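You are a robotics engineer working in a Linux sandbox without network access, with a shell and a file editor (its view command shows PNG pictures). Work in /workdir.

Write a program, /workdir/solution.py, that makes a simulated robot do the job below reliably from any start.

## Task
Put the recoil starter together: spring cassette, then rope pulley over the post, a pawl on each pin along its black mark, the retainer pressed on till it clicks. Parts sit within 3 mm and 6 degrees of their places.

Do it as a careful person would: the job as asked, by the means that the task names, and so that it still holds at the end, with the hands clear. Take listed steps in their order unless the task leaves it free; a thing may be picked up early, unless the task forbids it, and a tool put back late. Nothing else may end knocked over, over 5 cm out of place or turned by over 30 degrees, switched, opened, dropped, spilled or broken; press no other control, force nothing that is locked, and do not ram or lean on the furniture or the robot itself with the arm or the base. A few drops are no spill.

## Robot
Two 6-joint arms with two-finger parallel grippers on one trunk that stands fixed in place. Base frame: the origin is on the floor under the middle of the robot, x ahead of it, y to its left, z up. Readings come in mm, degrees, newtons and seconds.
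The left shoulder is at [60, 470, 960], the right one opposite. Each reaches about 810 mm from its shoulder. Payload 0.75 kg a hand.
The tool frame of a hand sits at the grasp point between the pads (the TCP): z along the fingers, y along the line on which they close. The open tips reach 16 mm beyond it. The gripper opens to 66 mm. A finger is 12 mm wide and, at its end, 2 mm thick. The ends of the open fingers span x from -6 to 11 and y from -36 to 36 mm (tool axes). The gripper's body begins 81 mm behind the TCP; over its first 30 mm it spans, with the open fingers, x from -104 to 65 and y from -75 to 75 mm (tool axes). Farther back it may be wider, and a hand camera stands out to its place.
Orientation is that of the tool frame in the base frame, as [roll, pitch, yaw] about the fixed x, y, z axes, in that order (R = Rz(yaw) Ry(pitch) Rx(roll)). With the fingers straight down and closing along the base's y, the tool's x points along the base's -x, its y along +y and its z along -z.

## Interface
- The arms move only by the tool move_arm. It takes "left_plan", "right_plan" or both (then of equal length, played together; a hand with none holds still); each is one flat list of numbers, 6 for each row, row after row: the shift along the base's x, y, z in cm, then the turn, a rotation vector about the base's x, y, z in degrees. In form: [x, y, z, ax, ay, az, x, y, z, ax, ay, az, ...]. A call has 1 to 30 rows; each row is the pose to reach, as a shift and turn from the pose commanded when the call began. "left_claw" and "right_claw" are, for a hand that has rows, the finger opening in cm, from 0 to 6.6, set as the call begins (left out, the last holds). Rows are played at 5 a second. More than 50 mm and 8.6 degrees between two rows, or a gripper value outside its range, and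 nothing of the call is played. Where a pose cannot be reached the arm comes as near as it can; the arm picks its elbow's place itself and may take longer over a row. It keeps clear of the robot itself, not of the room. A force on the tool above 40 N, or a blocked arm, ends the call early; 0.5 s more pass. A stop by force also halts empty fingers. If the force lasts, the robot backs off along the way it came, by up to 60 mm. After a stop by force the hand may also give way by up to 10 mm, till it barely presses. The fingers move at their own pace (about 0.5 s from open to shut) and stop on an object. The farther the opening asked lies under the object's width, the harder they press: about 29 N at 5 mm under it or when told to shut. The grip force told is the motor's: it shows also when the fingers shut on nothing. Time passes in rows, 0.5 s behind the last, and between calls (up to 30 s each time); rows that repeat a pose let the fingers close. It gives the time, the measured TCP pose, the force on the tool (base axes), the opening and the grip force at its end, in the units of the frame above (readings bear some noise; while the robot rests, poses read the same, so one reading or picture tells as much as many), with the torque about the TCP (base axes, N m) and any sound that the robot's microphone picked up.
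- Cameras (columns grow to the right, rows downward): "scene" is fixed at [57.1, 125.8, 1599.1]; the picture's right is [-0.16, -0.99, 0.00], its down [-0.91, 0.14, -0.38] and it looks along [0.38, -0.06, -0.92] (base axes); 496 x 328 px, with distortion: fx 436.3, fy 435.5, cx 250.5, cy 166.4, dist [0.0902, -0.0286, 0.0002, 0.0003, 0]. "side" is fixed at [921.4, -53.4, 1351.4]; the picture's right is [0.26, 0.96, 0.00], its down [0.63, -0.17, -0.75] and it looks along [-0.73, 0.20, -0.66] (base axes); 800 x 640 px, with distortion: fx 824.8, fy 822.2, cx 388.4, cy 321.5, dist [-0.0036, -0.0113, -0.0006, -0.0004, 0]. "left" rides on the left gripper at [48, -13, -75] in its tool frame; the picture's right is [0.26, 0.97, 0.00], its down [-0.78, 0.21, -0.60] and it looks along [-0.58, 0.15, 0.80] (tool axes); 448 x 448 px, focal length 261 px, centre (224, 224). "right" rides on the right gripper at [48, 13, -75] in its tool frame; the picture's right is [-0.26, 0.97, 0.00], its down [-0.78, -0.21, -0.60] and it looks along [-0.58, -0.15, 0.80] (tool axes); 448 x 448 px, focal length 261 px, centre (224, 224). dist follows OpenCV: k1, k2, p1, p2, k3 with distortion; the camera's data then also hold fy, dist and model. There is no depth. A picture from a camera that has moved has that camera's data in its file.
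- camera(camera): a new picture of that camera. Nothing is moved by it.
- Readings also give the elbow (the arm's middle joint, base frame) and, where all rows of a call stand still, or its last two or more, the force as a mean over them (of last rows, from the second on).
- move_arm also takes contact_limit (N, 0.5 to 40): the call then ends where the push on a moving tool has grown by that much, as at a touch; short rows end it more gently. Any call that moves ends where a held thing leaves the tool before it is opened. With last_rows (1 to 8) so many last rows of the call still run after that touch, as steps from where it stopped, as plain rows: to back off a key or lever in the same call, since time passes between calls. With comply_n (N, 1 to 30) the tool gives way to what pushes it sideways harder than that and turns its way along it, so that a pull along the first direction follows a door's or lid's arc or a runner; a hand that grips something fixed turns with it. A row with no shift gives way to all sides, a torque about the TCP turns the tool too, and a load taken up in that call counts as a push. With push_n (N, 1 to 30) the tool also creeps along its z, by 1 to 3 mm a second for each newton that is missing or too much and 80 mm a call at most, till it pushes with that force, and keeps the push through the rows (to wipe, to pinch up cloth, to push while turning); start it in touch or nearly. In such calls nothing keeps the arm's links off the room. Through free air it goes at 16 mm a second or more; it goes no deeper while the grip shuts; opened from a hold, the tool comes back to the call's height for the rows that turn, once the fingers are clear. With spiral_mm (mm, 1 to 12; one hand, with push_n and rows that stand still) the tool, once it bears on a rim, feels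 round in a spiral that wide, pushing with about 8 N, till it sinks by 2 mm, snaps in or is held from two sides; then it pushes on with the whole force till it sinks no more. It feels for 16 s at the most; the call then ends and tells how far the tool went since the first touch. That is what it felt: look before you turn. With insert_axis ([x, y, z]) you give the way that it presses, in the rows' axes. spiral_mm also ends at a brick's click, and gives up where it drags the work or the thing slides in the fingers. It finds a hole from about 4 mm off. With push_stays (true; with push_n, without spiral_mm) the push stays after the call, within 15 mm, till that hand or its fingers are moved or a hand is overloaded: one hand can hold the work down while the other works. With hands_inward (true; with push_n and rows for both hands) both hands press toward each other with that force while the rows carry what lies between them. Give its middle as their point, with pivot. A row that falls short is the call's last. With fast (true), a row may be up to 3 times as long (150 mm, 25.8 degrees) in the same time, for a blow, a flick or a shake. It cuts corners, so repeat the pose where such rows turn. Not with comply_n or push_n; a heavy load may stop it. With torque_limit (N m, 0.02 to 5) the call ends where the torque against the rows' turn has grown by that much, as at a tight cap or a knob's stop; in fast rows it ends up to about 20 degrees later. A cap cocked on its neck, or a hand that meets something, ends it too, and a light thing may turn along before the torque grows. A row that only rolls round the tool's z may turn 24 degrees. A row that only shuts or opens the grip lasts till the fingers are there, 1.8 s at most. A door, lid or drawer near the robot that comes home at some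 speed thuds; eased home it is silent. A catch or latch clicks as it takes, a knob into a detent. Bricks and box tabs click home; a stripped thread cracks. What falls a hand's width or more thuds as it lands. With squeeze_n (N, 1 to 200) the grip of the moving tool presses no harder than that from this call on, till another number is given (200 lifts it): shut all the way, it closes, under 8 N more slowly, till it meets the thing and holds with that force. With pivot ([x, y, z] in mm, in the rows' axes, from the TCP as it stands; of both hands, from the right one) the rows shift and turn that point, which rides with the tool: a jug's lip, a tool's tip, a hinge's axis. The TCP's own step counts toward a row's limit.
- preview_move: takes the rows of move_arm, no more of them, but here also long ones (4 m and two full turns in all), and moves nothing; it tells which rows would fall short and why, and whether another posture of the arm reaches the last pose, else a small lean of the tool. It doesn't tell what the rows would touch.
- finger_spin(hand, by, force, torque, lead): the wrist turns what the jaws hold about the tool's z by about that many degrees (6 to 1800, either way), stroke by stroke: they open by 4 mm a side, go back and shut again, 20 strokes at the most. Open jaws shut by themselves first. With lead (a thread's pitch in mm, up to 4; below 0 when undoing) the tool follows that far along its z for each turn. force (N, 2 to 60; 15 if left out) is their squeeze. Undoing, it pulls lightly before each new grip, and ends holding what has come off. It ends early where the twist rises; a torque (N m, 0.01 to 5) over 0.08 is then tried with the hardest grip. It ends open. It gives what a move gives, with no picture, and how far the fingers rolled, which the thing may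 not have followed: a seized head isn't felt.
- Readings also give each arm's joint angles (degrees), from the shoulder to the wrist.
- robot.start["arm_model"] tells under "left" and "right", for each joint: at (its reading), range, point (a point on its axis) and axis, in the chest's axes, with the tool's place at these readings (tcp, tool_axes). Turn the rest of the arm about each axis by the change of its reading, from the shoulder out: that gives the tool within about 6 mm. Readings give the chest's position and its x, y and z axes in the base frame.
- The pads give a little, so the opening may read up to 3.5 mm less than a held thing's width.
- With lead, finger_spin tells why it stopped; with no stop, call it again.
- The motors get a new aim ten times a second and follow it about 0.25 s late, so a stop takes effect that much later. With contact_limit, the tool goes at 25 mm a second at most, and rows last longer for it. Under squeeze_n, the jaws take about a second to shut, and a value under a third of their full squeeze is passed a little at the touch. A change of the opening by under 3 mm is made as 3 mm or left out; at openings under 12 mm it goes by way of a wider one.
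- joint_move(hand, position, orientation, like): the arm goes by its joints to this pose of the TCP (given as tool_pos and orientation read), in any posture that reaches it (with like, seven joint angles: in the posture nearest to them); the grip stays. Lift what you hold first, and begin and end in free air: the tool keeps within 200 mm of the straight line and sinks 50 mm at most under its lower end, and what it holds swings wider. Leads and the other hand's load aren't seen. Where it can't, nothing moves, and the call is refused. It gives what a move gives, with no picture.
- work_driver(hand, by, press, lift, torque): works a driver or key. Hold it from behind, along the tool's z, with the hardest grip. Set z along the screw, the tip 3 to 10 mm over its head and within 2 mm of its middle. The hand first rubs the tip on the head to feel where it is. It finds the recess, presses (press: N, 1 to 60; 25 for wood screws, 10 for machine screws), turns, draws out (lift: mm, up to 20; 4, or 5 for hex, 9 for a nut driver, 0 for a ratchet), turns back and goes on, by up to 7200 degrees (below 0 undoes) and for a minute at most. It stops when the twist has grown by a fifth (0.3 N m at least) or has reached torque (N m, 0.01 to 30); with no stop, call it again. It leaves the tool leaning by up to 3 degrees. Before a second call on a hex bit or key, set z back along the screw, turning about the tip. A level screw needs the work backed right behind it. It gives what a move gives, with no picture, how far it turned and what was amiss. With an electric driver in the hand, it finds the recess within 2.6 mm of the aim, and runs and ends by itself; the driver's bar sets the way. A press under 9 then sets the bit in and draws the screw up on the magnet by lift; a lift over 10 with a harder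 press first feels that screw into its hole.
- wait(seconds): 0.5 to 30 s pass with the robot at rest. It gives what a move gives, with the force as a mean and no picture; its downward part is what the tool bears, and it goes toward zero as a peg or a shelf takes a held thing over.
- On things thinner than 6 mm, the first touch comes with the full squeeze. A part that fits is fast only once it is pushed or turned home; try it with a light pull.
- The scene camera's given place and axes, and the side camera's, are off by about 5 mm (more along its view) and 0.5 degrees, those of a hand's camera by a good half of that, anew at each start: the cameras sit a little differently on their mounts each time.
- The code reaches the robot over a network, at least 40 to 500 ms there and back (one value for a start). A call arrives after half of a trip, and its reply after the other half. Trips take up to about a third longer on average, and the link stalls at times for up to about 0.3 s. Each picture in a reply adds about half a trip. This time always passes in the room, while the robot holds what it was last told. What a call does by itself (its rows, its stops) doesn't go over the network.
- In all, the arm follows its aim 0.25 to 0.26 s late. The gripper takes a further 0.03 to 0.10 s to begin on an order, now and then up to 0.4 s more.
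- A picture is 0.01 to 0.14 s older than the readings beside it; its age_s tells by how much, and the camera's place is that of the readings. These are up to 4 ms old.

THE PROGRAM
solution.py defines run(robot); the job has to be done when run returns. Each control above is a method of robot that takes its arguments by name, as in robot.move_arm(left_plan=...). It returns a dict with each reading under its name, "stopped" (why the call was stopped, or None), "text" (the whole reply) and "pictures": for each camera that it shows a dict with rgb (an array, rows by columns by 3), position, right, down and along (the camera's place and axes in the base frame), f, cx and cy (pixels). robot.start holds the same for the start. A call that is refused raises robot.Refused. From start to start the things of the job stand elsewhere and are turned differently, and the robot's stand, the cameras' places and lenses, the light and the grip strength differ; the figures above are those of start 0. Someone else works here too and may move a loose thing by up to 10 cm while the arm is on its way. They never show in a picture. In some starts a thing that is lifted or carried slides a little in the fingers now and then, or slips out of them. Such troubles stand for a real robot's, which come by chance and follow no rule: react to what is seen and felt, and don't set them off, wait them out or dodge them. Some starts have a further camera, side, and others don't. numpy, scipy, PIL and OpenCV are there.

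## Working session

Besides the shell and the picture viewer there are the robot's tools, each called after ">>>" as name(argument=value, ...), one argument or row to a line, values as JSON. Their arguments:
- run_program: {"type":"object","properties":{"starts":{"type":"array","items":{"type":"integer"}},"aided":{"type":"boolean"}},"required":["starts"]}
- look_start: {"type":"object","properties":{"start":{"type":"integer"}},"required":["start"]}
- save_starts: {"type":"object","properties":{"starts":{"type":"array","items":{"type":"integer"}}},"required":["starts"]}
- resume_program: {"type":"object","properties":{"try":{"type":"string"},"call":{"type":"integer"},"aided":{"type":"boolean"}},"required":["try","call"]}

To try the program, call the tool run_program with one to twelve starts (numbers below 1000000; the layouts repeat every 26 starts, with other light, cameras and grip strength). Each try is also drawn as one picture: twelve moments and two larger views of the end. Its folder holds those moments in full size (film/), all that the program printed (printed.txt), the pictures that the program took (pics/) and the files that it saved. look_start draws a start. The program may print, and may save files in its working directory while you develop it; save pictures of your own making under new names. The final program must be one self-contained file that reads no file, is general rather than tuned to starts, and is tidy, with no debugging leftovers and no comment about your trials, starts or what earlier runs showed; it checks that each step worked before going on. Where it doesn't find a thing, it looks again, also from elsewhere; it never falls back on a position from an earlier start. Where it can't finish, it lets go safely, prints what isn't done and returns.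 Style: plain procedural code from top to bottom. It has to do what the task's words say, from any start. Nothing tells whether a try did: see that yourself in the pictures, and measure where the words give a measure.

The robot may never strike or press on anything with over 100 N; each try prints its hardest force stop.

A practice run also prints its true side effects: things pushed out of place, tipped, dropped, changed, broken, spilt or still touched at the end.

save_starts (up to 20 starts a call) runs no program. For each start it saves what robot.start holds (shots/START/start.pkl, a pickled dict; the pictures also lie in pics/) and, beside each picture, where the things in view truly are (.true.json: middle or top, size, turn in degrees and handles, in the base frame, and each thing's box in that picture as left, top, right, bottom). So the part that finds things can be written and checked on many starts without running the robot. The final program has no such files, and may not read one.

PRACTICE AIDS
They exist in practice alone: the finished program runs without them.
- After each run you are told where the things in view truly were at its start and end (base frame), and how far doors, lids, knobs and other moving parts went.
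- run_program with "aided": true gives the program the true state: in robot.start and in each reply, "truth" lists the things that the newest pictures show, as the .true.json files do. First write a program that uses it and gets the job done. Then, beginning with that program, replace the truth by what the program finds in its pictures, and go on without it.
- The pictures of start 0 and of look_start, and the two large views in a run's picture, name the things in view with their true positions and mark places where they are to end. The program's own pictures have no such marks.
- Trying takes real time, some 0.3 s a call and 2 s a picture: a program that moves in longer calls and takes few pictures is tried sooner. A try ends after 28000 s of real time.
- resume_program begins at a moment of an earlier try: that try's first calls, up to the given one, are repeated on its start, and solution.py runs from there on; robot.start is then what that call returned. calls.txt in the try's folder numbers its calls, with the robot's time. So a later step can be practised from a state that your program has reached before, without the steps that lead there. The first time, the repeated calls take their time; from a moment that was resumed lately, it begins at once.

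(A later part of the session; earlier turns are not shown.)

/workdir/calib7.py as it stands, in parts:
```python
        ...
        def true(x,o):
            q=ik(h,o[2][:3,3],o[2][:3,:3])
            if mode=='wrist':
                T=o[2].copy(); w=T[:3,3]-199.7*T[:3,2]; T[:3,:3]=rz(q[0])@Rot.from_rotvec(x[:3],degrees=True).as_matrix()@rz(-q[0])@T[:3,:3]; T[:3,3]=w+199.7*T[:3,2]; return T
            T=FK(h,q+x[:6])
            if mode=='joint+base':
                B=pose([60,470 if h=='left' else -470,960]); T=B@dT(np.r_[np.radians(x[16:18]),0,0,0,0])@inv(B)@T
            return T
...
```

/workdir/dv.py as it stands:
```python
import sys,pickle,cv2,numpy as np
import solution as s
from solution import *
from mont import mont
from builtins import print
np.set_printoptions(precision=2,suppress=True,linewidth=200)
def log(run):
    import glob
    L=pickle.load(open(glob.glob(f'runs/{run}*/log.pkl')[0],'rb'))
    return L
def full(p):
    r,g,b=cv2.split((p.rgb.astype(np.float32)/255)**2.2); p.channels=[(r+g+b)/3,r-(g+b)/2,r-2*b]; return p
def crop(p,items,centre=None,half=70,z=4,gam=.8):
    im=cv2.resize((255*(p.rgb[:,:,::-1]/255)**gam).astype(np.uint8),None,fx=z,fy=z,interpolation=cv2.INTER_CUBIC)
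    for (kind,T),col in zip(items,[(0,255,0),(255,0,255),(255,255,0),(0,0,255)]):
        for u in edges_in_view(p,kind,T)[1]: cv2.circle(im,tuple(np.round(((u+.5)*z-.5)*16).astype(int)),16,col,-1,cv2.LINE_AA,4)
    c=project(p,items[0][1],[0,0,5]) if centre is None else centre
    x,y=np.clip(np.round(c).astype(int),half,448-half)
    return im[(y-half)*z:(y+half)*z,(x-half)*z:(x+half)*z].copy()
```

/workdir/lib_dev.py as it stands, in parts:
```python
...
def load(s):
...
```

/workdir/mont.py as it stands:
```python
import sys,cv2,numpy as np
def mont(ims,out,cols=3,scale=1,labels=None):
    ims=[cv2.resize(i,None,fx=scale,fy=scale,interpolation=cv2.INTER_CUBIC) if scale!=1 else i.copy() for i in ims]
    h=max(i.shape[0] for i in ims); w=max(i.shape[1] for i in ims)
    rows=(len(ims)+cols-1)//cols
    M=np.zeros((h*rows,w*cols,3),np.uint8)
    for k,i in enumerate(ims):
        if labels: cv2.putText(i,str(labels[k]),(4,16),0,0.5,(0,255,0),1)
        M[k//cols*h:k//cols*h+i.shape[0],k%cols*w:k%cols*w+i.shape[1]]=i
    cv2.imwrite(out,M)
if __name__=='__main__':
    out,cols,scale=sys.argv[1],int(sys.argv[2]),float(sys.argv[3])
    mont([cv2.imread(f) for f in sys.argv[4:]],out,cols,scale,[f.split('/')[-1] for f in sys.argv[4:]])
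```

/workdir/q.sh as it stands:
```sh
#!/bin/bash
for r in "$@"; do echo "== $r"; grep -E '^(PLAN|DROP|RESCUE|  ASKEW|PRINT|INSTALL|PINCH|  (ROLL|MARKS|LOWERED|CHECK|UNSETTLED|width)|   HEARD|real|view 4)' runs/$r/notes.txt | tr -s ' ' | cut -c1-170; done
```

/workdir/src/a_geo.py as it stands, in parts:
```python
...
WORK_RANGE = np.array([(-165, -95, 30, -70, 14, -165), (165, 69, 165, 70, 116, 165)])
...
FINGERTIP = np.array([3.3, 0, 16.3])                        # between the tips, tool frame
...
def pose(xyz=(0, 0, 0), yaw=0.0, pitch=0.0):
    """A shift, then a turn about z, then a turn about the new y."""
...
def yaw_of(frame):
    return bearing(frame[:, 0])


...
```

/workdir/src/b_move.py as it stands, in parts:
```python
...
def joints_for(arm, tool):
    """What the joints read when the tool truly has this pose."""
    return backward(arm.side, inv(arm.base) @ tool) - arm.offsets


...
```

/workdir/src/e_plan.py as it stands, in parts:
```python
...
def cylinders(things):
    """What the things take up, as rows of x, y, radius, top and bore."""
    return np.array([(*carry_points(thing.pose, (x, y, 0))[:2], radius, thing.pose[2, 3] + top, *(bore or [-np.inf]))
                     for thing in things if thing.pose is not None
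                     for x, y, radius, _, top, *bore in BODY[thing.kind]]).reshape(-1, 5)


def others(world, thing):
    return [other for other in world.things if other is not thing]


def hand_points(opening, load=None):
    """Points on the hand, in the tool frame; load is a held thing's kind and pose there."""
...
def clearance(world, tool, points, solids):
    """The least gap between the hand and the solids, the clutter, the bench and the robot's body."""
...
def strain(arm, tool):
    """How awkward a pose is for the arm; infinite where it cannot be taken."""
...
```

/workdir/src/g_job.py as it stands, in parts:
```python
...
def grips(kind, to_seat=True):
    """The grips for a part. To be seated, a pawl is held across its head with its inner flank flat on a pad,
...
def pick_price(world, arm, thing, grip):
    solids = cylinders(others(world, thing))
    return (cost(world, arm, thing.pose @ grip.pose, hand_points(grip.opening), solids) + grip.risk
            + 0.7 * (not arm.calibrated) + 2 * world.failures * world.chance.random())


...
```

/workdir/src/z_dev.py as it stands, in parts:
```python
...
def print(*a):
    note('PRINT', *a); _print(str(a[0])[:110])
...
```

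>>> run_program(
  starts=[167,168,169,170,171,172,173,174,175,176,177,178],
)

```text
start 167: the program ran to its end; ended at 508 s after 328 calls; force stops 0; side effects: none; picture: runs/054_start167/film.png
truly, at the start (base frame, mm): starter housing middle [331.0, 30.0, 729.0], turned 48.0 degrees; spring cassette middle [342.0, 250.0, 707.0], turned -158.0 degrees; rope pulley middle [395.0, 157.0, 718.0], turned 46.0 degrees; starter pawl middle [454.0, -43.0, 706.0], turned 164.0 degrees; starter pawl middle [411.0, -99.0, 706.0], turned -21.0 degrees; retainer middle [507.0, 65.0, 709.0], turned 29.0 degrees; fuel bottle cap middle [389.0, 389.0, 886.0], turned -45.0 degrees; fuel bottle middle [389.0, 389.0, 797.0], turned -45.0 degrees; funnel middle [502.0, 304.0, 752.0], turned -45.0 degrees; hose clips carton middle [580.0, 148.0, 737.0], turned -31.0 degrees; measuring jug middle [742.0, 361.0, 774.0], turned 55.0 degrees
truly, at the end (base frame, mm): starter housing middle [330.0, 31.0, 729.0], turned 48.0 degrees; spring cassette middle [338.0, 24.0, 711.0], turned -170.0 degrees; rope pulley middle [337.0, 23.0, 732.0], turned 34.0 degrees; starter pawl middle [329.0, 8.0, 743.0], turned -134.0 degrees; starter pawl middle [346.0, 38.0, 743.0], turned 45.0 degrees; retainer middle [337.0, 24.0, 756.0], turned -163.0 degrees; fuel bottle cap middle [389.0, 389.0, 886.0], turned -45.0 degrees; fuel bottle middle [389.0, 389.0, 797.0], turned -45.0 degrees; parts scale middle [580.0, 594.0, 711.0], turned -45.0 degrees
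The starter is assembled.

start 168: the program ran to its end; ended at 660 s after 386 calls; force stops 0; side effects: none; picture: runs/054_start168/film.png
truly, at the start (base frame, mm): starter housing middle [499.0, -124.0, 729.0], turned 38.0 degrees; spring cassette middle [435.0, 223.0, 707.0], turned 137.0 degrees; rope pulley middle [377.0, 97.0, 718.0], turned 124.0 degrees; starter pawl middle [552.0, 131.0, 706.0], turned 101.0 degrees; starter pawl middle [528.0, 76.0, 706.0], turned 129.0 degrees; retainer middle [572.0, -29.0, 709.0], turned 37.0 degrees; fuel bottle cap middle [530.0, 318.0, 886.0], turned -45.0 degrees; fuel bottle middle [530.0, 318.0, 797.0], turned -45.0 degrees; funnel middle [643.0, 234.0, 752.0], turned -45.0 degrees
truly, at the end (base frame, mm): starter housing middle [502.0, -122.0, 729.0], turned 39.0 degrees; spring cassette middle [508.0, -130.0, 711.0], turned 52.0 degrees; rope pulley middle [508.0, -130.0, 732.0], turned 98.0 degrees; starter pawl middle [499.0, -116.0, 743.0], turned 109.0 degrees; starter pawl middle [518.0, -144.0, 743.0], turned -72.0 degrees; retainer middle [508.0, -130.0, 756.0], turned 22.0 degrees; fuel bottle cap middle [530.0, 318.0, 886.0], turned -45.0 degrees; index card middle [530.0, 601.0, 703.0], turned -39.0 degrees; fuel bottle middle [530.0, 318.0, 797.0], turned -45.0 degrees
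truly, parts that move: parts scale tare button slides from 0 (shut) to 2 (open) mm: -0 at the start, -0 to -0 on the way, -0 at the end
Trouble: the cassette is not where it was.
Trouble: the right arm was stopped: stopped in row 8 (right hand): the held thing left the tool; the commanded
The starter is assembled.

start 169: the program ran to its end; ended at 409 s after 293 calls; force stops 0; side effects: none; picture: runs/054_start169/film.png
truly, at the start (base frame, mm): starter housing middle [455.0, 186.0, 729.0], turned -45.0 degrees; spring cassette middle [433.0, 359.0, 707.0], turned 103.0 degrees; rope pulley middle [343.0, 277.0, 718.0], turned 123.0 degrees; starter pawl middle [547.0, 146.0, 706.0], turned 43.0 degrees; starter pawl middle [456.0, -58.0, 706.0], turned 129.0 degrees; retainer middle [452.0, 20.0, 709.0], turned -52.0 degrees; fuel bottle cap middle [460.0, 460.0, 886.0], turned -45.0 degrees; fuel bottle middle [460.0, 460.0, 797.0], turned -45.0 degrees; funnel middle [573.0, 375.0, 752.0], turned -45.0 degrees; parts scale tare button middle [629.0, 565.0, 721.0], slid to -0.0 (shut 0.0, open 2.0); hose clips carton middle [651.0, 219.0, 737.0], turned -31.0 degrees; index card middle [460.0, 742.0, 703.0], turned -39.0 degrees; parts scale middle [651.0, 665.0, 711.0], turned -45.0 degrees
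truly, at the end (base frame, mm): starter housing middle [453.0, 188.0, 729.0], turned -47.0 degrees; spring cassette middle [446.0, 180.0, 711.0], turned 118.0 degrees; rope pulley middle [445.0, 180.0, 732.0], turned -130.0 degrees; starter pawl middle [448.0, 196.0, 743.0], turned 65.0 degrees; starter pawl middle [440.0, 163.0, 743.0], turned -118.0 degrees; retainer middle [445.0, 180.0, 756.0], turned -32.0 degrees; fuel bottle cap middle [460.0, 460.0, 886.0], turned -45.0 degrees; fuel bottle middle [460.0, 460.0, 797.0], turned -45.0 degrees; parts scale tare button middle [629.0, 565.0, 721.0], slid to -0.0 (shut 0.0, open 2.0); funnel middle [573.0, 375.0, 752.0], turned -45.0 degrees
truly, parts that move: parts scale tare button slides from 0 (shut) to 2 (open) mm: -0 at the start, -0 to -0 on the way, -0 at the end
Trouble: the left arm was stopped: stopped in row 7 (left hand): the held thing left the tool; the commanded p
The starter is assembled.

start 170: the program ran to its end; ended at 466 s after 306 calls; force stops 0; side effects: none; picture: runs/054_start170/film.png
truly, at the start (base frame, mm): starter housing middle [402.0, -50.0, 729.0], turned 32.0 degrees; spring cassette middle [437.0, 129.0, 707.0], turned -6.0 degrees; rope pulley middle [309.0, 160.0, 718.0], turned -51.0 degrees; starter pawl middle [559.0, -58.0, 706.0], turned 132.0 degrees; starter pawl middle [513.0, 53.0, 706.0], turned -77.0 degrees; retainer middle [466.0, -193.0, 709.0], turned 112.0 degrees; fuel bottle cap middle [460.0, 318.0, 886.0], turned -45.0 degrees; fuel bottle middle [460.0, 318.0, 797.0], turned -45.0 degrees; funnel middle [573.0, 233.0, 752.0], turned -45.0 degrees; hose clips carton middle [651.0, 78.0, 737.0], turned -31.0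 degrees
truly, at the end (base frame, mm): starter housing middle [401.0, -50.0, 729.0], turned 30.0 degrees; spring cassette middle [406.0, -59.0, 711.0], turned -20.0 degrees; rope pulley middle [407.0, -59.0, 732.0], turned -46.0 degrees; starter pawl middle [423.0, -66.0, 743.0], turned -32.0 degrees; starter pawl middle [391.0, -54.0, 743.0], turned 146.0 degrees; retainer middle [406.0, -59.0, 756.0], turned 131.0 degrees; fuel bottle cap middle [460.0, 318.0, 886.0], turned -45.0 degrees; fuel bottle middle [460.0, 318.0, 797.0], turned -45.0 degrees
truly, parts that move: parts scale tare button slides from 0 (shut) to 2 (open) mm: -0 at the start, -0 to -0 on the way, -0 at the end
Trouble: the pulley is not where it was.
The starter is assembled.

start 171: the program ran to its end; ended at 635 s after 349 calls; force stops 0; side effects: none; picture: runs/054_start171/film.png
truly, at the start (base frame, mm): starter housing middle [403.0, -40.0, 729.0], turned -90.0 degrees; spring cassette middle [468.0, 128.0, 707.0], turned -77.0 degrees; rope pulley middle [269.0, 71.0, 718.0], turned 91.0 degrees; starter pawl middle [409.0, -144.0, 706.0], turned -41.0 degrees; starter pawl middle [529.0, 47.0, 706.0], turned -173.0 degrees; retainer middle [261.0, -68.0, 709.0], turned 137.0 degrees; fuel bottle cap middle [600.0, 150.0, 886.0], turned -90.0 degrees; hose clips carton middle [565.0, -155.0, 737.0], turned -76.0 degrees; fuel bottle middle [600.0, 150.0, 797.0], turned -90.0 degrees; funnel middle [620.0, 10.0, 752.0], turned -90.0 degrees
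truly, at the end (base frame, mm): starter housing middle [402.0, -43.0, 729.0], turned -88.0 degrees; spring cassette middle [391.0, -43.0, 711.0], turned -94.0 degrees; rope pulley middle [391.0, -42.0, 732.0], turned 119.0 degrees; starter pawl middle [405.0, -52.0, 743.0], turned -49.0 degrees; starter pawl middle [376.0, -32.0, 743.0], turned 129.0 degrees; retainer middle [391.0, -43.0, 756.0], turned 131.0 degrees
truly, parts that move: parts scale tare button slides from 0 (shut) to 2 (open) mm: -0 at the start, -0 to -0 on the way, -0 at the end
Trouble: the fingers have missed the pawl.
The starter is assembled.

start 172: the program ran to its end; ended at 566 s after 349 calls; force stops 0; side effects: none; picture: runs/054_start172/film.png
truly, at the start (base frame, mm): starter housing middle [444.0, 116.0, 729.0], turned -46.0 degrees; spring cassette middle [233.0, 141.0, 707.0], turned -94.0 degrees; rope pulley middle [380.0, -25.0, 718.0], turned -58.0 degrees; starter pawl middle [346.0, 245.0, 706.0], turned 161.0 degrees; starter pawl middle [500.0, 17.0, 706.0], turned 107.0 degrees; retainer middle [565.0, 62.0, 709.0], turned -123.0 degrees; fuel bottle cap middle [460.0, 389.0, 886.0], turned -45.0 degrees; fuel bottle middle [460.0, 389.0, 797.0], turned -45.0 degrees; funnel middle [573.0, 304.0, 752.0], turned -45.0 degrees; hose clips carton middle [651.0, 148.0, 737.0], turned -31.0 degrees
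truly, at the end (base frame, mm): starter housing middle [443.0, 117.0, 729.0], turned -45.0 degrees; spring cassette middle [435.0, 110.0, 711.0], turned -49.0 degrees; rope pulley middle [435.0, 110.0, 732.0], turned 16.0 degrees; starter pawl middle [421.0, 98.0, 743.0], turned -153.0 degrees; starter pawl middle [448.0, 121.0, 743.0], turned 24.0 degrees; retainer middle [435.0, 110.0, 756.0], turned 98.0 degrees; fuel bottle cap middle [460.0, 389.0, 886.0], turned -45.0 degrees; fuel bottle middle [460.0, 389.0, 797.0], turned -45.0 degrees; index card middle [460.0, 672.0, 703.0], turned -39.0 degrees; parts scale tare button middle [629.0, 494.0, 721.0], slid to -0.0 (shut 0.0, open 2.0)
truly, parts that move: parts scale tare button slides from 0 (shut) to 2 (open) mm: -0 at the start, -0 to -0 on the way, -0 at the end
Trouble: the pawl is not where it was.
The starter is assembled.

start 173: the program ran to its end; ended at 668 s after 432 calls; force stops 0; side effects: none; picture: runs/054_start173/film.png
truly, at the start (base frame, mm): starter housing middle [499.0, 3.0, 729.0], turned -132.0 degrees; spring cassette middle [336.0, 215.0, 707.0], turned 85.0 degrees; rope pulley middle [389.0, 119.0, 718.0], turned -45.0 degrees; starter pawl middle [382.0, -100.0, 706.0], turned 41.0 degrees; starter pawl middle [501.0, -136.0, 706.0], turned -175.0 degrees; retainer middle [621.0, -61.0, 709.0], turned -146.0 degrees; fuel bottle cap middle [459.0, 318.0, 886.0], turned -45.0 degrees; fuel bottle middle [459.0, 318.0, 797.0], turned -45.0 degrees; funnel middle [573.0, 234.0, 752.0], turned -45.0 degrees; hose clips carton middle [651.0, 78.0, 737.0], turned -31.0 degrees; parts scale tare button middle [628.0, 424.0, 721.0], slid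 to -0.0 (shut 0.0, open 2.0)
truly, at the end (base frame, mm): starter housing middle [449.0, -12.0, 729.0], turned -131.0 degrees; spring cassette middle [441.0, -4.0, 711.0], turned -132.0 degrees; rope pulley middle [440.0, -4.0, 732.0], turned -44.0 degrees; starter pawl middle [457.0, -9.0, 743.0], turned -32.0 degrees; starter pawl middle [424.0, 1.0, 743.0], turned 148.0 degrees; retainer middle [441.0, -5.0, 756.0], turned -154.0 degrees; fuel bottle cap middle [459.0, 318.0, 886.0], turned -45.0 degrees; index card middle [459.0, 601.0, 703.0], turned -39.0 degrees; fuel bottle middle [459.0, 318.0, 797.0], turned -45.0 degrees
truly, parts that move: parts scale tare button slides from 0 (shut) to 2 (open) mm: -0 at the start, -0 to -0 on the way, -0 at the end
Trouble: the right arm was stopped: stopped in row 6 (right hand): the held thing left the tool; the commanded
The starter is assembled.

start 174: the program ran to its end; ended at 802 s after 495 calls; force stops 0; side effects: none; picture: runs/054_start174/film.png
truly, at the start (base frame, mm): starter housing middle [490.0, 80.0, 729.0], turned -45.0 degrees; spring cassette middle [388.0, 253.0, 707.0], turned -135.0 degrees; rope pulley middle [331.0, 172.0, 718.0], turned -24.0 degrees; starter pawl middle [481.0, -142.0, 706.0], turned -95.0 degrees; starter pawl middle [267.0, 55.0, 706.0], turned -104.0 degrees; retainer middle [365.0, 16.0, 709.0], turned -17.0 degrees; fuel bottle cap middle [495.0, 354.0, 886.0], turned -45.0 degrees; fuel bottle middle [495.0, 354.0, 797.0], turned -45.0 degrees; funnel middle [608.0, 269.0, 752.0], turned -45.0 degrees; hose clips carton middle [686.0, 113.0, 737.0], turned -31.0 degrees; parts scale tare button middle [664.0, 459.0,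 721.0], slid to -0.0 (shut 0.0, open 2.0)
truly, at the end (base frame, mm): starter housing middle [490.0, 81.0, 729.0], turned -46.0 degrees; spring cassette middle [482.0, 73.0, 711.0], turned 175.0 degrees; rope pulley middle [483.0, 73.0, 732.0], turned 49.0 degrees; starter pawl middle [488.0, 90.0, 743.0], turned 64.0 degrees; starter pawl middle [479.0, 57.0, 743.0], turned -118.0 degrees; retainer middle [482.0, 73.0, 756.0], turned 6.0 degrees; fuel bottle cap middle [495.0, 354.0, 886.0], turned -45.0 degrees; fuel bottle middle [495.0, 354.0, 797.0], turned -45.0 degrees
truly, parts that move: parts scale tare button slides from 0 (shut) to 2 (open) mm: -0 at the start, -0 to -0 on the way, -0 at the end
Trouble: the retainer is not where it was.
The starter is assembled.

start 175: the program ran to its end; ended at 556 s after 343 calls; force stops 0; side effects: none; picture: runs/054_start175/film.png
truly, at the start (base frame, mm): starter housing middle [435.0, 108.0, 729.0], turned -59.0 degrees; spring cassette middle [591.0, 54.0, 707.0], turned -47.0 degrees; rope pulley middle [270.0, 317.0, 718.0], turned -132.0 degrees; starter pawl middle [378.0, -15.0, 706.0], turned 22.0 degrees; starter pawl middle [419.0, -76.0, 706.0], turned -125.0 degrees; retainer middle [579.0, -29.0, 709.0], turned -44.0 degrees; fuel bottle cap middle [459.0, 389.0, 886.0], turned -45.0 degrees; fuel bottle middle [459.0, 389.0, 797.0], turned -45.0 degrees; funnel middle [573.0, 304.0, 752.0], turned -45.0 degrees; hose clips carton middle [650.0, 149.0, 737.0], turned -31.0 degrees; parts scale tare button middle [628.0, 495.0, 721.0], slid to -0.0 (shut 0.0, open 2.0)
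truly, at the end (base frame, mm): starter housing middle [434.0, 112.0, 729.0], turned -63.0 degrees; spring cassette middle [424.0, 106.0, 711.0], turned -151.0 degrees; rope pulley middle [424.0, 107.0, 732.0], turned -135.0 degrees; starter pawl middle [429.0, 122.0, 743.0], turned 56.0 degrees; starter pawl middle [418.0, 90.0, 743.0], turned -123.0 degrees; retainer middle [424.0, 107.0, 756.0], turned -81.0 degrees; fuel bottle cap middle [459.0, 389.0, 886.0], turned -45.0 degrees; fuel bottle middle [459.0, 389.0, 797.0], turned -45.0 degrees; index card middle [459.0, 672.0, 703.0], turned -39.0 degrees; ink pad middle [381.0, 834.0, 710.0], turned -45.0 degrees
truly, parts that move: parts scale tare button slides from 0 (shut) to 2 (open) mm: -0 at the start, -0 to -0 on the way, -0 at the end
Trouble: no arm can bring the cassette to its seat.
Trouble: no arm can bring the cassette to its seat.
Trouble: no arm can bring the cassette to its seat.
Trouble: no arm can bring the cassette to its seat.
The starter is assembled.

start 176: the program ran to its end; ended at 610 s after 344 calls; force stops 0; side effects: none; picture: runs/054_start176/film.png
truly, at the start (base frame, mm): starter housing middle [444.0, 28.0, 729.0], turned 20.0 degrees; spring cassette middle [342.0, 284.0, 707.0], turned 145.0 degrees; rope pulley middle [285.0, 136.0, 718.0], turned 43.0 degrees; starter pawl middle [390.0, 213.0, 706.0], turned 150.0 degrees; starter pawl middle [266.0, 0.0, 706.0], turned -36.0 degrees; retainer middle [411.0, -137.0, 709.0], turned -145.0 degrees; fuel bottle cap middle [424.0, 354.0, 886.0], turned -45.0 degrees; fuel bottle middle [424.0, 354.0, 797.0], turned -45.0 degrees; funnel middle [537.0, 269.0, 752.0], turned -45.0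 degrees; parts scale tare button middle [593.0, 459.0, 721.0], slid to -0.0 (shut 0.0, open 2.0); hose clips carton middle [615.0, 113.0, 737.0], turned -31.0 degrees; measuring jug middle [778.0, 325.0, 774.0], turned 55.0 degrees; parts scale middle [615.0, 559.0, 711.0], turned -45.0 degrees; index card middle [424.0, 636.0, 703.0], turned -39.0 degrees
truly, at the end (base frame, mm): starter housing middle [443.0, 28.0, 729.0], turned 20.0 degrees; spring cassette middle [447.0, 17.0, 711.0], turned 45.0 degrees; rope pulley middle [447.0, 18.0, 732.0], turned 20.0 degrees; starter pawl middle [435.0, 5.0, 743.0], turned -146.0 degrees; starter pawl middle [458.0, 31.0, 743.0], turned 31.0 degrees; retainer middle [447.0, 18.0, 756.0], turned -137.0 degrees; fuel bottle cap middle [424.0, 354.0, 886.0], turned -45.0 degrees; fuel bottle middle [424.0, 354.0, 797.0], turned -45.0 degrees; index card middle [424.0, 636.0, 703.0], turned -39.0 degrees
truly, parts that move: parts scale tare button slides from 0 (shut) to 2 (open) mm: -0 at the start, -0 to -0 on the way, -0 at the end
Trouble: the left arm was stopped: stopped in row 27 (left hand): the held thing left the tool; the commanded 
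The starter is assembled.

start 177: the program ran to its end; ended at 544 s after 371 calls; force stops 0; side effects: none; picture: runs/054_start177/film.png
truly, at the start (base frame, mm): starter housing middle [502.0, 143.0, 729.0], turned -44.0 degrees; spring cassette middle [339.0, 145.0, 707.0], turned 70.0 degrees; rope pulley middle [453.0, -25.0, 718.0], turned 61.0 degrees; starter pawl middle [556.0, 19.0, 706.0], turned 141.0 degrees; starter pawl middle [550.0, 58.0, 706.0], turned 119.0 degrees; retainer middle [404.0, 284.0, 709.0], turned 173.0 degrees; fuel bottle cap middle [495.0, 424.0, 886.0], turned -45.0 degrees; fuel bottle middle [495.0, 424.0, 797.0], turned -45.0 degrees; funnel middle [608.0, 339.0, 752.0], turned -45.0 degrees; hose clips carton middle [686.0, 184.0, 737.0], turned -31.0 degrees
truly, at the end (base frame, mm): starter housing middle [504.0, 142.0, 729.0], turned -44.0 degrees; spring cassette middle [497.0, 135.0, 711.0], turned 73.0 degrees; rope pulley middle [497.0, 135.0, 732.0], turned 63.0 degrees; starter pawl middle [497.0, 153.0, 743.0], turned 73.0 degrees; starter pawl middle [497.0, 118.0, 743.0], turned -104.0 degrees; retainer middle [496.0, 135.0, 756.0], turned 160.0 degrees; fuel bottle cap middle [495.0, 424.0, 886.0], turned -45.0 degrees; fuel bottle middle [495.0, 424.0, 797.0], turned -45.0 degrees; index card middle [495.0, 707.0, 703.0], turned -39.0 degrees
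truly, parts that move: parts scale tare button slides from 0 (shut) to 2 (open) mm: -0 at the start, -0 to -0 on the way, -0 at the end
Trouble: the left arm was stopped: stopped in row 12 (left hand): the held thing left the tool; the commanded 
The starter is assembled.

start 178: the program ran to its end; ended at 490 s after 283 calls; force stops 0; side effects: none; picture: runs/054_start178/film.png
truly, at the start (base frame, mm): starter housing middle [429.0, 52.0, 729.0], turned -49.0 degrees; spring cassette middle [316.0, 272.0, 707.0], turned 40.0 degrees; rope pulley middle [353.0, 162.0, 718.0], turned -59.0 degrees; starter pawl middle [329.0, -12.0, 706.0], turned 38.0 degrees; starter pawl middle [560.0, 22.0, 706.0], turned 61.0 degrees; retainer middle [434.0, -127.0, 709.0], turned 166.0 degrees; fuel bottle cap middle [424.0, 354.0, 886.0], turned -45.0 degrees; fuel bottle middle [424.0, 354.0, 797.0], turned -45.0 degrees; funnel middle [537.0, 269.0, 752.0], turned -45.0 degrees; parts scale tare button middle [593.0, 459.0, 721.0], slid to -0.0 (shut 0.0, open 2.0); hose clips carton middle [615.0, 113.0, 737.0], turned -31.0 degrees; measuring jug middle [778.0, 325.0, 774.0], turned 55.0 degrees; parts scale middle [615.0, 559.0, 711.0], turned -45.0 degrees; index card middle [424.0, 636.0, 703.0], turned -39.0 degrees
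truly, at the end (base frame, mm): starter housing middle [431.0, 53.0, 729.0], turned -49.0 degrees; spring cassette middle [424.0, 46.0, 711.0], turned 7.0 degrees; rope pulley middle [423.0, 45.0, 732.0], turned -141.0 degrees; starter pawl middle [430.0, 61.0, 743.0], turned 49.0 degrees; starter pawl middle [415.0, 30.0, 743.0], turned -128.0 degrees; retainer middle [423.0, 46.0, 756.0], turned 175.0 degrees; fuel bottle cap middle [424.0, 354.0, 886.0], turned -45.0 degrees; fuel bottle middle [424.0, 354.0, 797.0], turned -45.0 degrees; index card middle [424.0, 636.0, 703.0], turned -39.0 degrees; parts scale tare button middle [593.0, 459.0, 721.0], slid to -0.0 (shut 0.0, open 2.0); parts scale middle [615.0, 559.0, 711.0], turned -45.0 degrees; ink pad middle [346.0, 799.0, 710.0], turned -45.0 degrees
truly, parts that move: parts scale tare button slides from 0 (shut) to 2 (open) mm: -0 at the start, -0 to -0 on the way, -0 at the end
The starter is assembled.
```

```bash
cd /workdir && grep -vE '^    (z|way) |^  (housing q|pulley|by pawl|pawl on|lined|held|loose|push)|^(mount)' runs/054_start175/notes.txt | tr -s ' ' | cut -c1-150 | sed -n 1,120p | grep -v "^$"
```

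```text
INSTALL cassette call 0
 clutter bottle [462. 392.] 1.45
 clutter funnel [570. 310.] 1.23
 clutter carton [638. 158.] 1.52
 survey pulley [(np.float32(1.1649213), array([270., 318.]))]
 survey retainer [(np.float32(1.2732431), array([578., -26.]))]
 survey cassette [(np.float32(0.75148046), array([592., 58.]))]
 survey pawl [(np.float32(1.2217838), array([416., -72.]))]
 survey pawl [(np.float32(1.1954255), array([380., -16.]))]
 [0 cal t=23.5]
view 1 [ 0. -0.06 -0.06 -3.4 -3.39 0.61] [426.87 88.94 700.09] -64.25 misfit 0.1 base [0. 0. 1.91] -0.0
 [1 cal t=28.6]
view 2 [-0. -0.01 -0.06 -3.64 -3.45 -2.6 ] [430.3 92.25 699.91] -60.86 misfit 0.62 base [0. 0. 2.09] 0.0
 [2 cal t=37.7]
view 3 [ 0. -0.13 0.02 -3.81 -3.39 -2.55] [429.56 92.16 700.82] -60.84 misfit 0.76 base [0. 0. 1.18] 0.0
 [3 cal t=42.7]
view 4 [ 0. -0.15 0.01 -3.84 -3.39 -2.68] [429.56 92.05 701.1 ] -60.68 misfit 0.78 base [0. 0. 0.9] -0.0
 clutter bottle [464. 378.] 1.49
 clutter funnel [572. 296.] 1.23
 clutter carton [640. 144.] 1.52
 survey pulley [(np.float32(1.1584374), array([272., 304.]))]
 survey retainer [(np.float32(1.287502), array([578., -40.]))]
 survey cassette [(np.float32(0.75), array([596., 38.]))]
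 survey pawl [(np.float32(1.2344685), array([418., -86.]))]
 survey pawl [(np.float32(1.1918815), array([382., -30.]))]
 [4 see_cassette t=62.7]
 sight cassette [594. 38.] 0.74 0.97 [592.41 39.73 702.91] 0.0
 direct inf relay inf easiest 0.29
PRINT Trouble: no arm can bring the cassette to its seat.
INSTALL cassette call 23
 [5 see_cassette t=67.0]
 sight cassette [596. 38.] 0.77 0.92 [593.42 38.99 702.9 ] 0.0
 direct inf relay inf easiest 0.29
PRINT Trouble: no arm can bring the cassette to its seat.
INSTALL cassette call 26
 [6 see_cassette t=72.4]
 sight cassette [594. 38.] 0.79 0.94 [593.3 39.72 702.53] 0.0
 direct inf relay inf easiest 0.29
PRINT Trouble: no arm can bring the cassette to its seat.
INSTALL cassette call 29
 [7 see_cassette t=76.4]
 sight cassette [594. 38.] 0.82 0.97 [593.39 39.87 702.71] 0.0
 direct inf relay inf easiest 0.29
PRINT Trouble: no arm can bring the cassette to its seat.
INSTALL cassette call 32
 [8 see_cassette t=83.5]
 sight cassette [594. 38.] 0.63 0.93 [592.61 39.01 703.02] -0.0
 direct 25.03 relay 11.59 easiest 0.29
PLAN cassette 11.59 left tilt 45 w 54.4 relay [400. 240.] [-45.16 67.4 54.71 55.98 30.13 -68.63]
 [9 over_cassette t=89.0]
 over 0.97 [ 2.14 -0.22 0.18 -0.12 -0.22 -0. ] 1.2
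 [10 over_cassette t=91.8]
 over 0.84 [-0.01 0.18 -0.2 -0.04 -0.16 -0.01] 1.0
 grip at [-0.72 1.77 -0.35 0.62 0.42 0.42]
 shut 52.5 [-1.44 1.02 -0.87 0.58 0.51 0.15]
 shut 52.5 [-1.55 1.13 -1.08 0.58 0.51 0.15]
 width 52.5
 [11 held_cassette t=104.0]
 [12 open_cassette t=126.0]
 [13 see_cassette t=142.6]
 sight cassette [400. 240.] 0.95 0.94 [399.46 239.81 702.61] -0.0
PLAN cassette 0.75 left tilt -5 w 54.4 seat [0. 0.] [-36.95 39.02 103.5 11.1 43.1 65.05]
 [14 over_cassette t=152.8]
 over 0.96 [ 0.72 0.79 0.14 0.1 0.11 -0. ] 0.75
 [15 over_cassette t=155.6]
 over 0.96 [ 0.16 -0.17 -0.24 0.23 0.03 -0. ] 0.51
 grip at [-0.09 0.22 1.21 0.5 0.1 0.01]
 shut 52.8 [-0.3 0.32 1.1 0.54 0.18 -0.18]
 shut 52.8 [-0.21 0.21 1.1 0.54 0.19 -0.08]
 width 52.8
 [16 held_cassette t=166.4]
 [17 aim_cassette t=172.6]
 [18 aim_cassette t=178.5]
 LOWERED cassette 0.23
 [19 open_cassette t=195.9]
 [20 after_cassette t=200.3]
 CHECK cassette 0.88 [-0.27 -0.37 0.43 -0.13 -0.01 0. ]
INSTALL pulley call 111
 [21 see_pulley t=205.3]
 sight pulley [278. 310.] 1.24 0.88 [278.78 310.08 702.71] 46.14
PLAN pulley 0.36 left tilt -5 w 52.0 seat [0. 0.] [-35.63 24.47 133.19 2.56 30.83 -2.93]
 [22 over_pulley t=212.8]
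 over 0.95 [-0.41 0.22 -0.1 -0.15 -0.21 0.08] 0.62
 [23 over_pulley t=215.9]
 over 0.88 [-0.54 0.22 0.28 0.13 0.1 0.01] 0.89
 grip at [-0.91 0.29 -0.44 0.19 0.74 -0.19]
 shut 51.2 [-1.23 0.6 -0.66 0.24 0.83 -0.19]
 shut 51.2 [-1.23 0.61 -0.76 0.24 0.83 -0.19]
 width 51.2
 [24 held_pulley t=227.0]
 [25 aim_pulley t=231.7]
 [26 aim_pulley t=236.9]
 [27 aim_pulley t=239.1]
 LOWERED pulley 1.03
 [28 open_pulley t=253.7]
 [29 after_pulley t=257.1]
 CHECK pulley 0.92 [ 0.13 -0.49 0.73 -0.08 -0.16 1. ]
INSTALL pawl call 158
 [30 see_pawl t=260.4]
 sight pawl [378. -26.] 1.46 1.0 [381.43 -32.85 701.61] 110.98
PLAN pawl 1.53 left tilt 10 w 10.5 seat [17. 0.] [-56.13 62.97 52.12 -0.99 59.35 28.73]
 [31 over_pawl t=264.9]
 over 0.83 [ 0.17 0.47 0.01 -0.16 0.02 -0.17] -0.38
 [32 over_pawl t=267.9]
 over 0.66 [ 0.01 -0.14 0.21 -0.01 -0.09 0.09] -0.17
 grip at [ 0.24 0.57 0.97 0.48 0.1 -0.03]
 shut 11.5 [-0.37 0.67 0.08 0.47 0.19 -0.03]
 shut 10.6 [-0.93 2.03 -0. 0.76 0.33 -0.05]
 width 10.6
 [33 held_pawl t=280.3]
 [34 aim_pawl t=284.1]
 [35 aim_pawl t=290.7]
 LOWERED pawl 1.32
 [36 aim_pawl t=295.4]
 ROLL -0.25 height 0.89
 [37 open_pawl t=297.2]
```

```bash
cd /workdir && grep -B22 -A3 "missed" runs/054_start171/notes.txt | tr -s ' ' | cut -c1-150; ./q.sh 054_start172 | tail -12; grep -A40 "over_retainer" runs/054_start172/notes.txt | grep -E "pawl on pin|push|aim" | tr -s ' ' | head -20
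```

```text
 by pawl []
 pulley q 0.9 [ 0.01 -0.13 0.76 0.18 0.08 1.1 ]
 pulley off [0.7 0.27] []
 CHECK pawl 0.92 [ 0.19 -0.96 -0.68 -1.42 -0.11 -1.4 ]
INSTALL pawl call 162
 way 0 4.21 2
 way 0 13.86 2
 [34 see_pawl t=317.0]
 sight pawl [520. 46.] 1.62 1.0 [520.07 53.13 701.9 ] -82.33
 direct inf relay 8.73 easiest 0.37
PLAN pawl 8.73 left tilt 20 w 25.7 relay [300. 20.] [-47.58 67.8 44.24 20. 52.91 -45.83]
 way 0 2.0 2
 [35 over_pawl t=322.5]
 over 1.0 [ 0.64 -0.29 -0.45 -0.43 0.02 -0.47] -0.56
 [36 over_pawl t=326.2]
 over 1.0 [-0.72 0.11 0.56 -0.36 0.03 0.18] -0.0
 z 0.0 [ 1.32 -0.58 -0.05] [2.2, -1.0, 3.4] 41.9
 grip at [-1.42 1.12 -0.06 0.49 0.82 0.03]
 shut 0.0 [-1.44 1.4 -0.3 0.75 0.77 -0.07]
 shut 0.0 [-1.54 1.41 -0.4 0.76 0.77 -0.07]
 width 0.0

PRINT Trouble: the fingers have missed the pawl.
INSTALL pawl call 180
 way 0 1.41 2
 [37 see_pawl t=347.0]
PINCH -1.53 left 19.04 yaw -0.0 [-41.7 44.88 80.81 0.54 50.63 24.84]
 MARKS 2 [ 2.7 -0.81]
PINCH 0.73 left 13.02 yaw -0.0 [-41.69 44.94 80.69 0.55 50.68 24.73]
 MARKS 2 [ 2.99 -0.4 ]
PINCH 0.68 left 13.21 yaw -0.0 [-41.68 44.91 80.75 0.52 50.67 25.08]
 MARKS 2 [-2.71 -0.07]
 width 20.2
 LOWERED retainer 1.85
 HEARD 340 547.9 ['heard: snap']
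 CHECK retainer 0.68 [-0.08 0.1 0.62 0.04 -0.49 -0. ]
PRINT The starter is assembled.
real 529.79 cpu 22.11
 pawl on pin 1.0 [-0.24 -0.27 -0.42 -0.2 -0.02 -0.2 ]
 pawl on pin 0.91 [ 0.41 -0.02 -0.55 -0.05 0.21 0.92]
 pawl on pin 0.99 [-0.33 -0.18 -0.52 -0.36 0.01 0.4 ]
 pawl on pin 0.89 [ 0.17 -0.17 -0.31 -0.54 0.29 -0.57]
 [68 aim_retainer t=532.3]
 pawl on pin 0.0 [ 2.56 2.8 0. 0. 0. -24. ]
 pawl on pin 0.91 [-0. -0.05 0.12 0.04 0.03 -0.54]
 [69 aim_retainer t=538.7]
 pawl on pin 0.0 [ 0. -0. 0. 0. 0. -6.]
 pawl on pin 0.46 [-5.66 -0.19 -0.07 0.03 -0.02 -6.59]
 push 1 [432.91 101.7 750.75] [-0.1, 0.8, 13.8] False
 push 2 [433.03 101.61 748.85] [1.3, -1.3, 16.3] False
```

```bash
cd /workdir && grep -A25 "missed" runs/054_start171/notes.txt | tr -s ' ' | cut -c1-150 | grep -v way; cat > _t.py <<'EOF'
from dv import *
import pickle
def world_at(run,i):
    w=pickle.loads(log(run)[i][6]); return w
w=world_at('054_start171',35)
th=[t for t in w.things if t.kind=='pawl' and t.base is None][0]
print(th.pose[:3,3],yaw_of(th.pose))
for arm in w.arms:
    ps=sorted(((pick_price(w,arm,th,g),g.tilt,round(g.risk,1),g.width,joints_for(arm,th.pose@g.pose).round().tolist()) for g in grips('pawl',False)),key=lambda p:p[0])
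    print(arm.side,arm.calibrated,*ps[:3],*[p for p in ps if p[3]<20][:3],sep='\n')
w=world_at('054_start175',5); th=w.things[1]; print(th.pose[:3,3], w.clutter)
solids=cylinders(others(w,th))
for arm in w.arms:
    rows=[]
    for spin in range(0,360,5):
        for tilt in range(-70,75,5):
            slant = 5 * np.sin(np.radians(tilt))
            tool=th.pose@pose((0,0,0),spin)@pose((slant,0,1.5+abs(slant)),0,180-tilt)@pose(-FINGERTIP)
            q=joints_for(arm,tool); over=np.abs(q-q.clip(*WORK_RANGE)).max()
            if over<6: rows.append((over,spin,tilt,clearance(w,tool,hand_points(66),solids),strain(arm,tool),*q))
    rows=np.array(rows); print(arm.side,len(rows))
    if len(rows): print(rows[np.argsort(rows[:,0]-rows[:,3].clip(max=8))][:14].round(1))
EOF
python _t.py
```

```text
PRINT Trouble: the fingers have missed the pawl.
INSTALL pawl call 180
 [37 see_pawl t=347.0]
 sight pawl [496. 44.] 1.52 1.0 [490.86 43.04 701.42] 4.59
 direct inf relay 2.29 easiest 0.37
PLAN pawl 2.29 left tilt 15 w 10.5 relay [300. 20.] [-48.82 65.6 47.82 16. 55.22 -45.11]
 [38 over_pawl t=352.4]
 over 1.0 [0.26 0.22 0.16 0.07 0.17 0.32] -0.42
 [39 over_pawl t=355.8]
 over 1.0 [0.11 0.16 0.06 0.04 0.25 0.01] -0.35
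 z 0.0 [0.3 0.56 0.13] [5.2, -7.3, -1.3] 41.9
 grip at [-0.06 -0.31 -0.25 0.41 0.34 -0.19]
 shut 11.2 [-1.81 1.99 -2.33 0.77 0.68 -0.1 ]
 shut 10.6 [-2.62 1.87 -3.09 0.69 0.79 -0.21]
 width 10.6
 [40 held_pawl t=370.7]
 held 0.96 [-2.96 -0.12 -1.16 -0. 1.03 -0.39]
 z 1.3 [-0.22 -1.06 2.08] [-0.7, 1.1, 2.5] 10.6
 z -1.7 [ 0.63 -0.6 1.24] [-0.2, -0.1, 2.0] 10.6
 z -4.7 [ 0.9 -0.71 1.03] [0.4, 0.4, 6.3] 10.6
 z -7.7 [ 1.06 -0.91 0.91] [0.8, -1.2, 10.7] 10.6
 [41 open_pawl t=387.7]
[520.07  53.13 701.9 ] -82.33044816347108
left
True
(np.float64(13.617293203641127), 25, 9.6, 25.7, [-49.0, 67.0, 47.0, 28.0, 51.0, -60.0])
(np.float64(14.19571898239179), 30, 9.6, 25.7, [-51.0, 65.0, 53.0, 36.0, 46.0, -67.0])
(np.float64(14.318921350250164), -25, 9.6, 25.7, [-50.0, 66.0, 49.0, 29.0, 50.0, 119.0])
(inf, -40, 0.0, 10.5, [-52.0, 86.0, 11.0, 32.0, 111.0, 49.0])
(inf, -35, 0.0, 10.5, [-51.0, 85.0, 11.0, 28.0, 108.0, 48.0])
(inf, -30, 0.0, 10.5, [-50.0, 85.0, 11.0, 25.0, 105.0, 48.0])
right
True
(np.float64(14.700027871035875), 45, 2.2, 10.5, [44.0, 68.0, 54.0, 44.0, 18.0, -59.0])
(np.float64(19.609656995000485), -40, 2.2, 10.5, [45.0, 69.0, 50.0, 30.0, 23.0, 134.0])
(inf, -40, 0.0, 10.5, [40.0, 81.0, 25.0, 37.0, 48.0, 113.0])
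(np.float64(14.700027871035875), 45, 2.2, 10.5, [44.0, 68.0, 54.0, 44.0, 18.0, -59.0])
(np.float64(19.609656995000485), -40, 2.2, 10.5, [45.0, 69.0, 50.0, 30.0, 23.0, 134.0])
(inf, -40, 0.0, 10.5, [40.0, 81.0, 25.0, 37.0, 48.0, 113.0])
[592.41  39.73 702.91] [[464. 378.  42. 896. -inf]
 [572. 296.  50. 727. -inf]
 [572. 296.  34. 757. -inf]
 [572. 296.  14. 804. -inf]
 [640. 144.  60. 774. -inf]]
left 131
[[  1.2 350.   40.    5.8   inf -45.4  70.2  46.   43.   39.5 -59.2]
 [  3.5 355.   40.    9.    inf -46.3  72.5  41.2  43.6  44.9 -63.3]
 [  0.  345.   40.    3.   11.1 -44.4  68.5  49.7  41.3  34.7 -53.9]
 [  0.  350.   45.    3.   17.3 -46.2  68.9  51.4  56.   35.3 -72.3]
 [  0.  345.   45.    3.    9.1 -45.1  67.3  55.   56.3  30.  -68.9]
 [  0.  165.  -40.    2.6   8.2 -44.7  67.9  51.8  43.   33.6 123.9]
 [  0.  340.   45.    1.4   8.6 -43.9  66.   57.8  55.1  25.  -64. ]
 [  0.  340.   40.    1.3   6.8 -43.4  67.1  52.6  38.1  30.3 -46.9]
 [  1.7 345.   35.    2.7   inf -43.7  70.7  42.6  30.3  41.6 -42.8]
 [  2.1 355.   45.    3.    inf -47.2  71.1  46.7  55.   41.  -74.6]
 [  0.  160.  -35.    0.5  10.3 -43.   68.4  48.3  28.2  36.4 142.7]
 [  2.6 170.  -35.    3.1   inf -44.9  71.6  41.6  33.8  44.5 129.5]
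 [  0.8 165.  -35.    1.2   inf -44.   69.8  45.5  31.5  40.1 135.5]
 [  3.6 350.   35.    4.    inf -44.6  72.6  38.6  32.6  46.  -48.8]]
right 2
[[  5.9  50.   55.    7.4   inf  41.9  74.9  44.1  47.    9.1 -51.3]
 [  5.8 230.  -55.  -23.5   inf  41.8  74.7  45.8  54.4   8.2 121.2]]
```

```bash
cd /workdir && cat dry.py | head -70; python - <<'EOF'
import json,glob
d=json.load(open(glob.glob('/workdir/shots/19/**/*scene*.true.json',recursive=True)[0]))
for t in (d if isinstance(d,list) else d.get('things',d)): print(t)
EOF
```

```text
import sys,pickle,json,glob,time,re,numpy as np
import solution as s
from solution import *
from builtins import print
np.set_printoptions(precision=0,suppress=True,linewidth=200)
def truth(n):
    seen={}
    for f in glob.glob(f'shots/{n}/pics/*.true.json'):
        for t in json.load(open(f))['things']: seen[(t['name'],tuple(t['centre']))]=t
    return list(seen.values())
class R:
    class Refused(Exception): pass
def dry(n,shift=None,when=None,verbose=False):
    robot=R(); robot.start=pickle.load(open(f'shots/{n}/start.pkl','rb'))
    world=s._new_world(robot); T=truth(n); pawls=[t for t in world.things if t.kind=='pawl']; clut=[]
    for t in T:
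        c=np.array(t['centre'][:2]); y=t.get('yaw',0); nm=t['name']
        if nm=='starter housing': world.housing.pose=pose((*(c-15.5*heading(y+90)),702),y)
        if nm=='spring cassette': world.things[1].pose=pose((*c,702))
        if nm=='rope pulley': world.pulley.pose=pose((*c,702),y+90-12+0)
        if nm=='retainer': world.things[5].pose=pose((*c,702))
        if nm=='starter pawl': pawls.pop().pose=pose((*(c-7.7*heading(y+90)),702),y+90)
        for k,key in (('fuel bottle','bottle'),('funnel','funnel'),('hose clips carton','carton')):
            if nm==k: clut+=[(*c,r,702+top,-np.inf) for r,top in CLUTTER[key]]
    world.clutter=np.array(clut).reshape(-1,5)
    rows=[0]; out_=[0]
    box=[pose((*t['centre'][:2],702),t['yaw']) for t in T if t['name']=='hose clips carton']; worst=[99]
    def follow(arm,path,free=True):
        for q in path:
            if arm.grasp: out_[0]=min(out_[0],depth_in(known_bench(world),(tool_at(arm,q)@arm.grasp.pose)[:,3]))
            for b in box:
                P=carry_points(inv(b)@tool_at(arm,q),hand_points(arm.opening,arm.grasp and (arm.grasp.thing.kind,arm.grasp.pose)))
                worst[0]=min(worst[0],(np.abs(P)-(60,50,70)).max(1).min())
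        arm.joints=np.clip(path[-1],*FULL_RANGE); arm.command=forward(arm.side,arm.joints); rows[0]+=len(path)+3
    def set_opening(arm,o,**k): arm.opening=o if o else W[0]
    W=[0]; take0=TAKE
    def take(world,arm,thing,grip): W[0]=grip.width; take0(world,arm,thing,grip)
    def calibrate(world,arm):
        for o in world.arms:
            if o is not arm: park(world,o)
        for v in [(0, 85, 130), (65, 60, 100), (-65, 60, 100), (0, 45, 90)]: s.look_at(world,arm,world.housing.pose[:2,3],*v)
        arm.calibrated=True; world.housing.measured=True
    def sight_loose(world,p,kind,near):
        t=min(loose(world,kind),key=lambda t:norm(t.pose[:2,3]-near)); t.measured=True; return t
    def survey(world,thorough=False):
        for a in world.arms: park(world,a)
    def lower(arm,goal,*a,**k): follow(arm,[joints_for(arm,goal)]); return 0
    def check_seat(world,arm,thing,base,place): thing.base,thing.place=base,inv(base.pose)@thing.pose
    s.__dict__.update(follow=follow,set_opening=set_opening,take=take,calibrate=calibrate,sight_loose=sight_loose,survey=survey,lower=lower,check_seat=check_seat,
        relax=lambda a:0,hand_picture=lambda a:None,behind=lambda *a:None,keep=lambda *a:0,wide_fit=lambda p,k,g,*a:(g,1),sight_held=lambda *a:0,
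        sight_assembly=lambda w,p:seated(w,'pawl'),press_home=lambda a:0,settle=lambda arm,goal,*a,**k:follow(arm,[joints_for(arm,goal)]),sight_housing=lambda w,p,d:w.housing.pose)
    s.NOTES.clear(); t0=time.process_time(); out='ok'
    try:
        for k in range(5):
            if when==k: place_housing(world,pose((*shift,0))@world.housing.pose)
            if k==4:
                for pawl in seated(world,'pawl'):
                    keepp=pawl.place; pawl.place=pawl.place@pose(yaw=7)
                    try: s.plan_pinch(world,pawl)
                    except Failure as e: s.note('PLAN nopinch')
                    pawl.place=keepp
            s._install(world,to_do(world)[0])
        for a in world.arms: park(world,a)
    except Failure as e: out='FAIL '+str(e)
    print(n,out,'housing',world.housing.pose[:2,3],'rows',rows[0],'cpu',round(time.process_time()-t0),'carton',round(worst[0]),'out',round(out_[0]),'ways',[l.split()[1] for l in s.NOTES if l.startswith('    way') and int(l.split()[1])>7])
    for l in s.NOTES:
        if verbose and l.startswith(('PLAN','PINCH')): print('    ',re.sub(r'(\d)\.\d+',r'\1',re.sub(' +',' ',l)))
    sys.stdout.flush()
TAKE=s.take
if __name__=='__main__':
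{'name': 'starter housing', 'centre': [435.0, 108.0, 729.0], 'size': [128.0, 159.0, 55.0], 'yaw': -59.0, 'tilt': 0, 'foot_top_z': [702.0, 757.0], 'box': [175, 131, 234, 175]}
{'name': 'spring cassette', 'centre': [591.0, 54.0, 707.0], 'size': [56.0, 53.0, 10.0], 'yaw': -47.0, 'tilt': 0, 'foot_top_z': [702.0, 712.0], 'box': [159, 102, 180, 121]}
{'name': 'rope pulley', 'centre': [270.0, 317.0, 718.0], 'size': [78.0, 78.0, 32.0], 'yaw': -132.0, 'tilt': 0, 'foot_top_z': [702.0, 734.0], 'box': [199, 237, 230, 269]}
{'name': 'starter pawl', 'centre': [378.0, -15.0, 706.0], 'size': [12.0, 27.0, 9.0], 'yaw': 22.0, 'tilt': 0, 'foot_top_z': [702.0, 711.0], 'box': [245, 124, 249, 133]}
{'name': 'starter pawl', 'centre': [419.0, -76.0, 706.0], 'size': [12.0, 27.0, 9.0], 'yaw': -125.0, 'tilt': 0, 'foot_top_z': [702.0, 711.0], 'box': [242, 100, 248, 109]}
{'name': 'retainer', 'centre': [579.0, -29.0, 709.0], 'size': [42.0, 40.0, 14.0], 'yaw': -44.0, 'tilt': 0, 'foot_top_z': [702.0, 716.0], 'box': [182, 84, 197, 98]}
{'name': 'fuel bottle cap', 'centre': [459.0, 389.0, 886.0], 'size': [38.0, 38.0, 20.0], 'yaw': -45.0, 'tilt': 0, 'foot_top_z': [876.0, 896.0], 'box': [101, 222, 123, 242]}
{'name': 'fuel bottle', 'centre': [459.0, 389.0, 797.0], 'size': [72.0, 71.0, 190.0], 'yaw': -45.0, 'tilt': 0, 'foot_top_z': [702.0, 892.0], 'box': [103, 218, 128, 252]}
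{'name': 'funnel', 'centre': [573.0, 304.0, 752.0], 'size': [108.0, 92.0, 100.0], 'yaw': -45.0, 'tilt': 0, 'foot_top_z': [702.0, 802.0], 'box': [116, 170, 140, 192]}
{'name': 'hose clips carton', 'centre': [650.0, 149.0, 737.0], 'size': [120.0, 100.0, 70.0], 'yaw': -31.0, 'tilt': 0, 'foot_top_z': [702.0, 772.0], 'box': [99, 93, 158, 153]}
{'name': 'parts scale tare button', 'centre': [628.0, 495.0, 721.0], 'handles': [[628.0, 495.0, 723.0]], 'moves': 'slides', 'axis': [0.0, 0.0, -1.0], 'now': -0.0, 'shut_open': [0.0, 2.0], 'box': [51, 236, 59, 244]}
```

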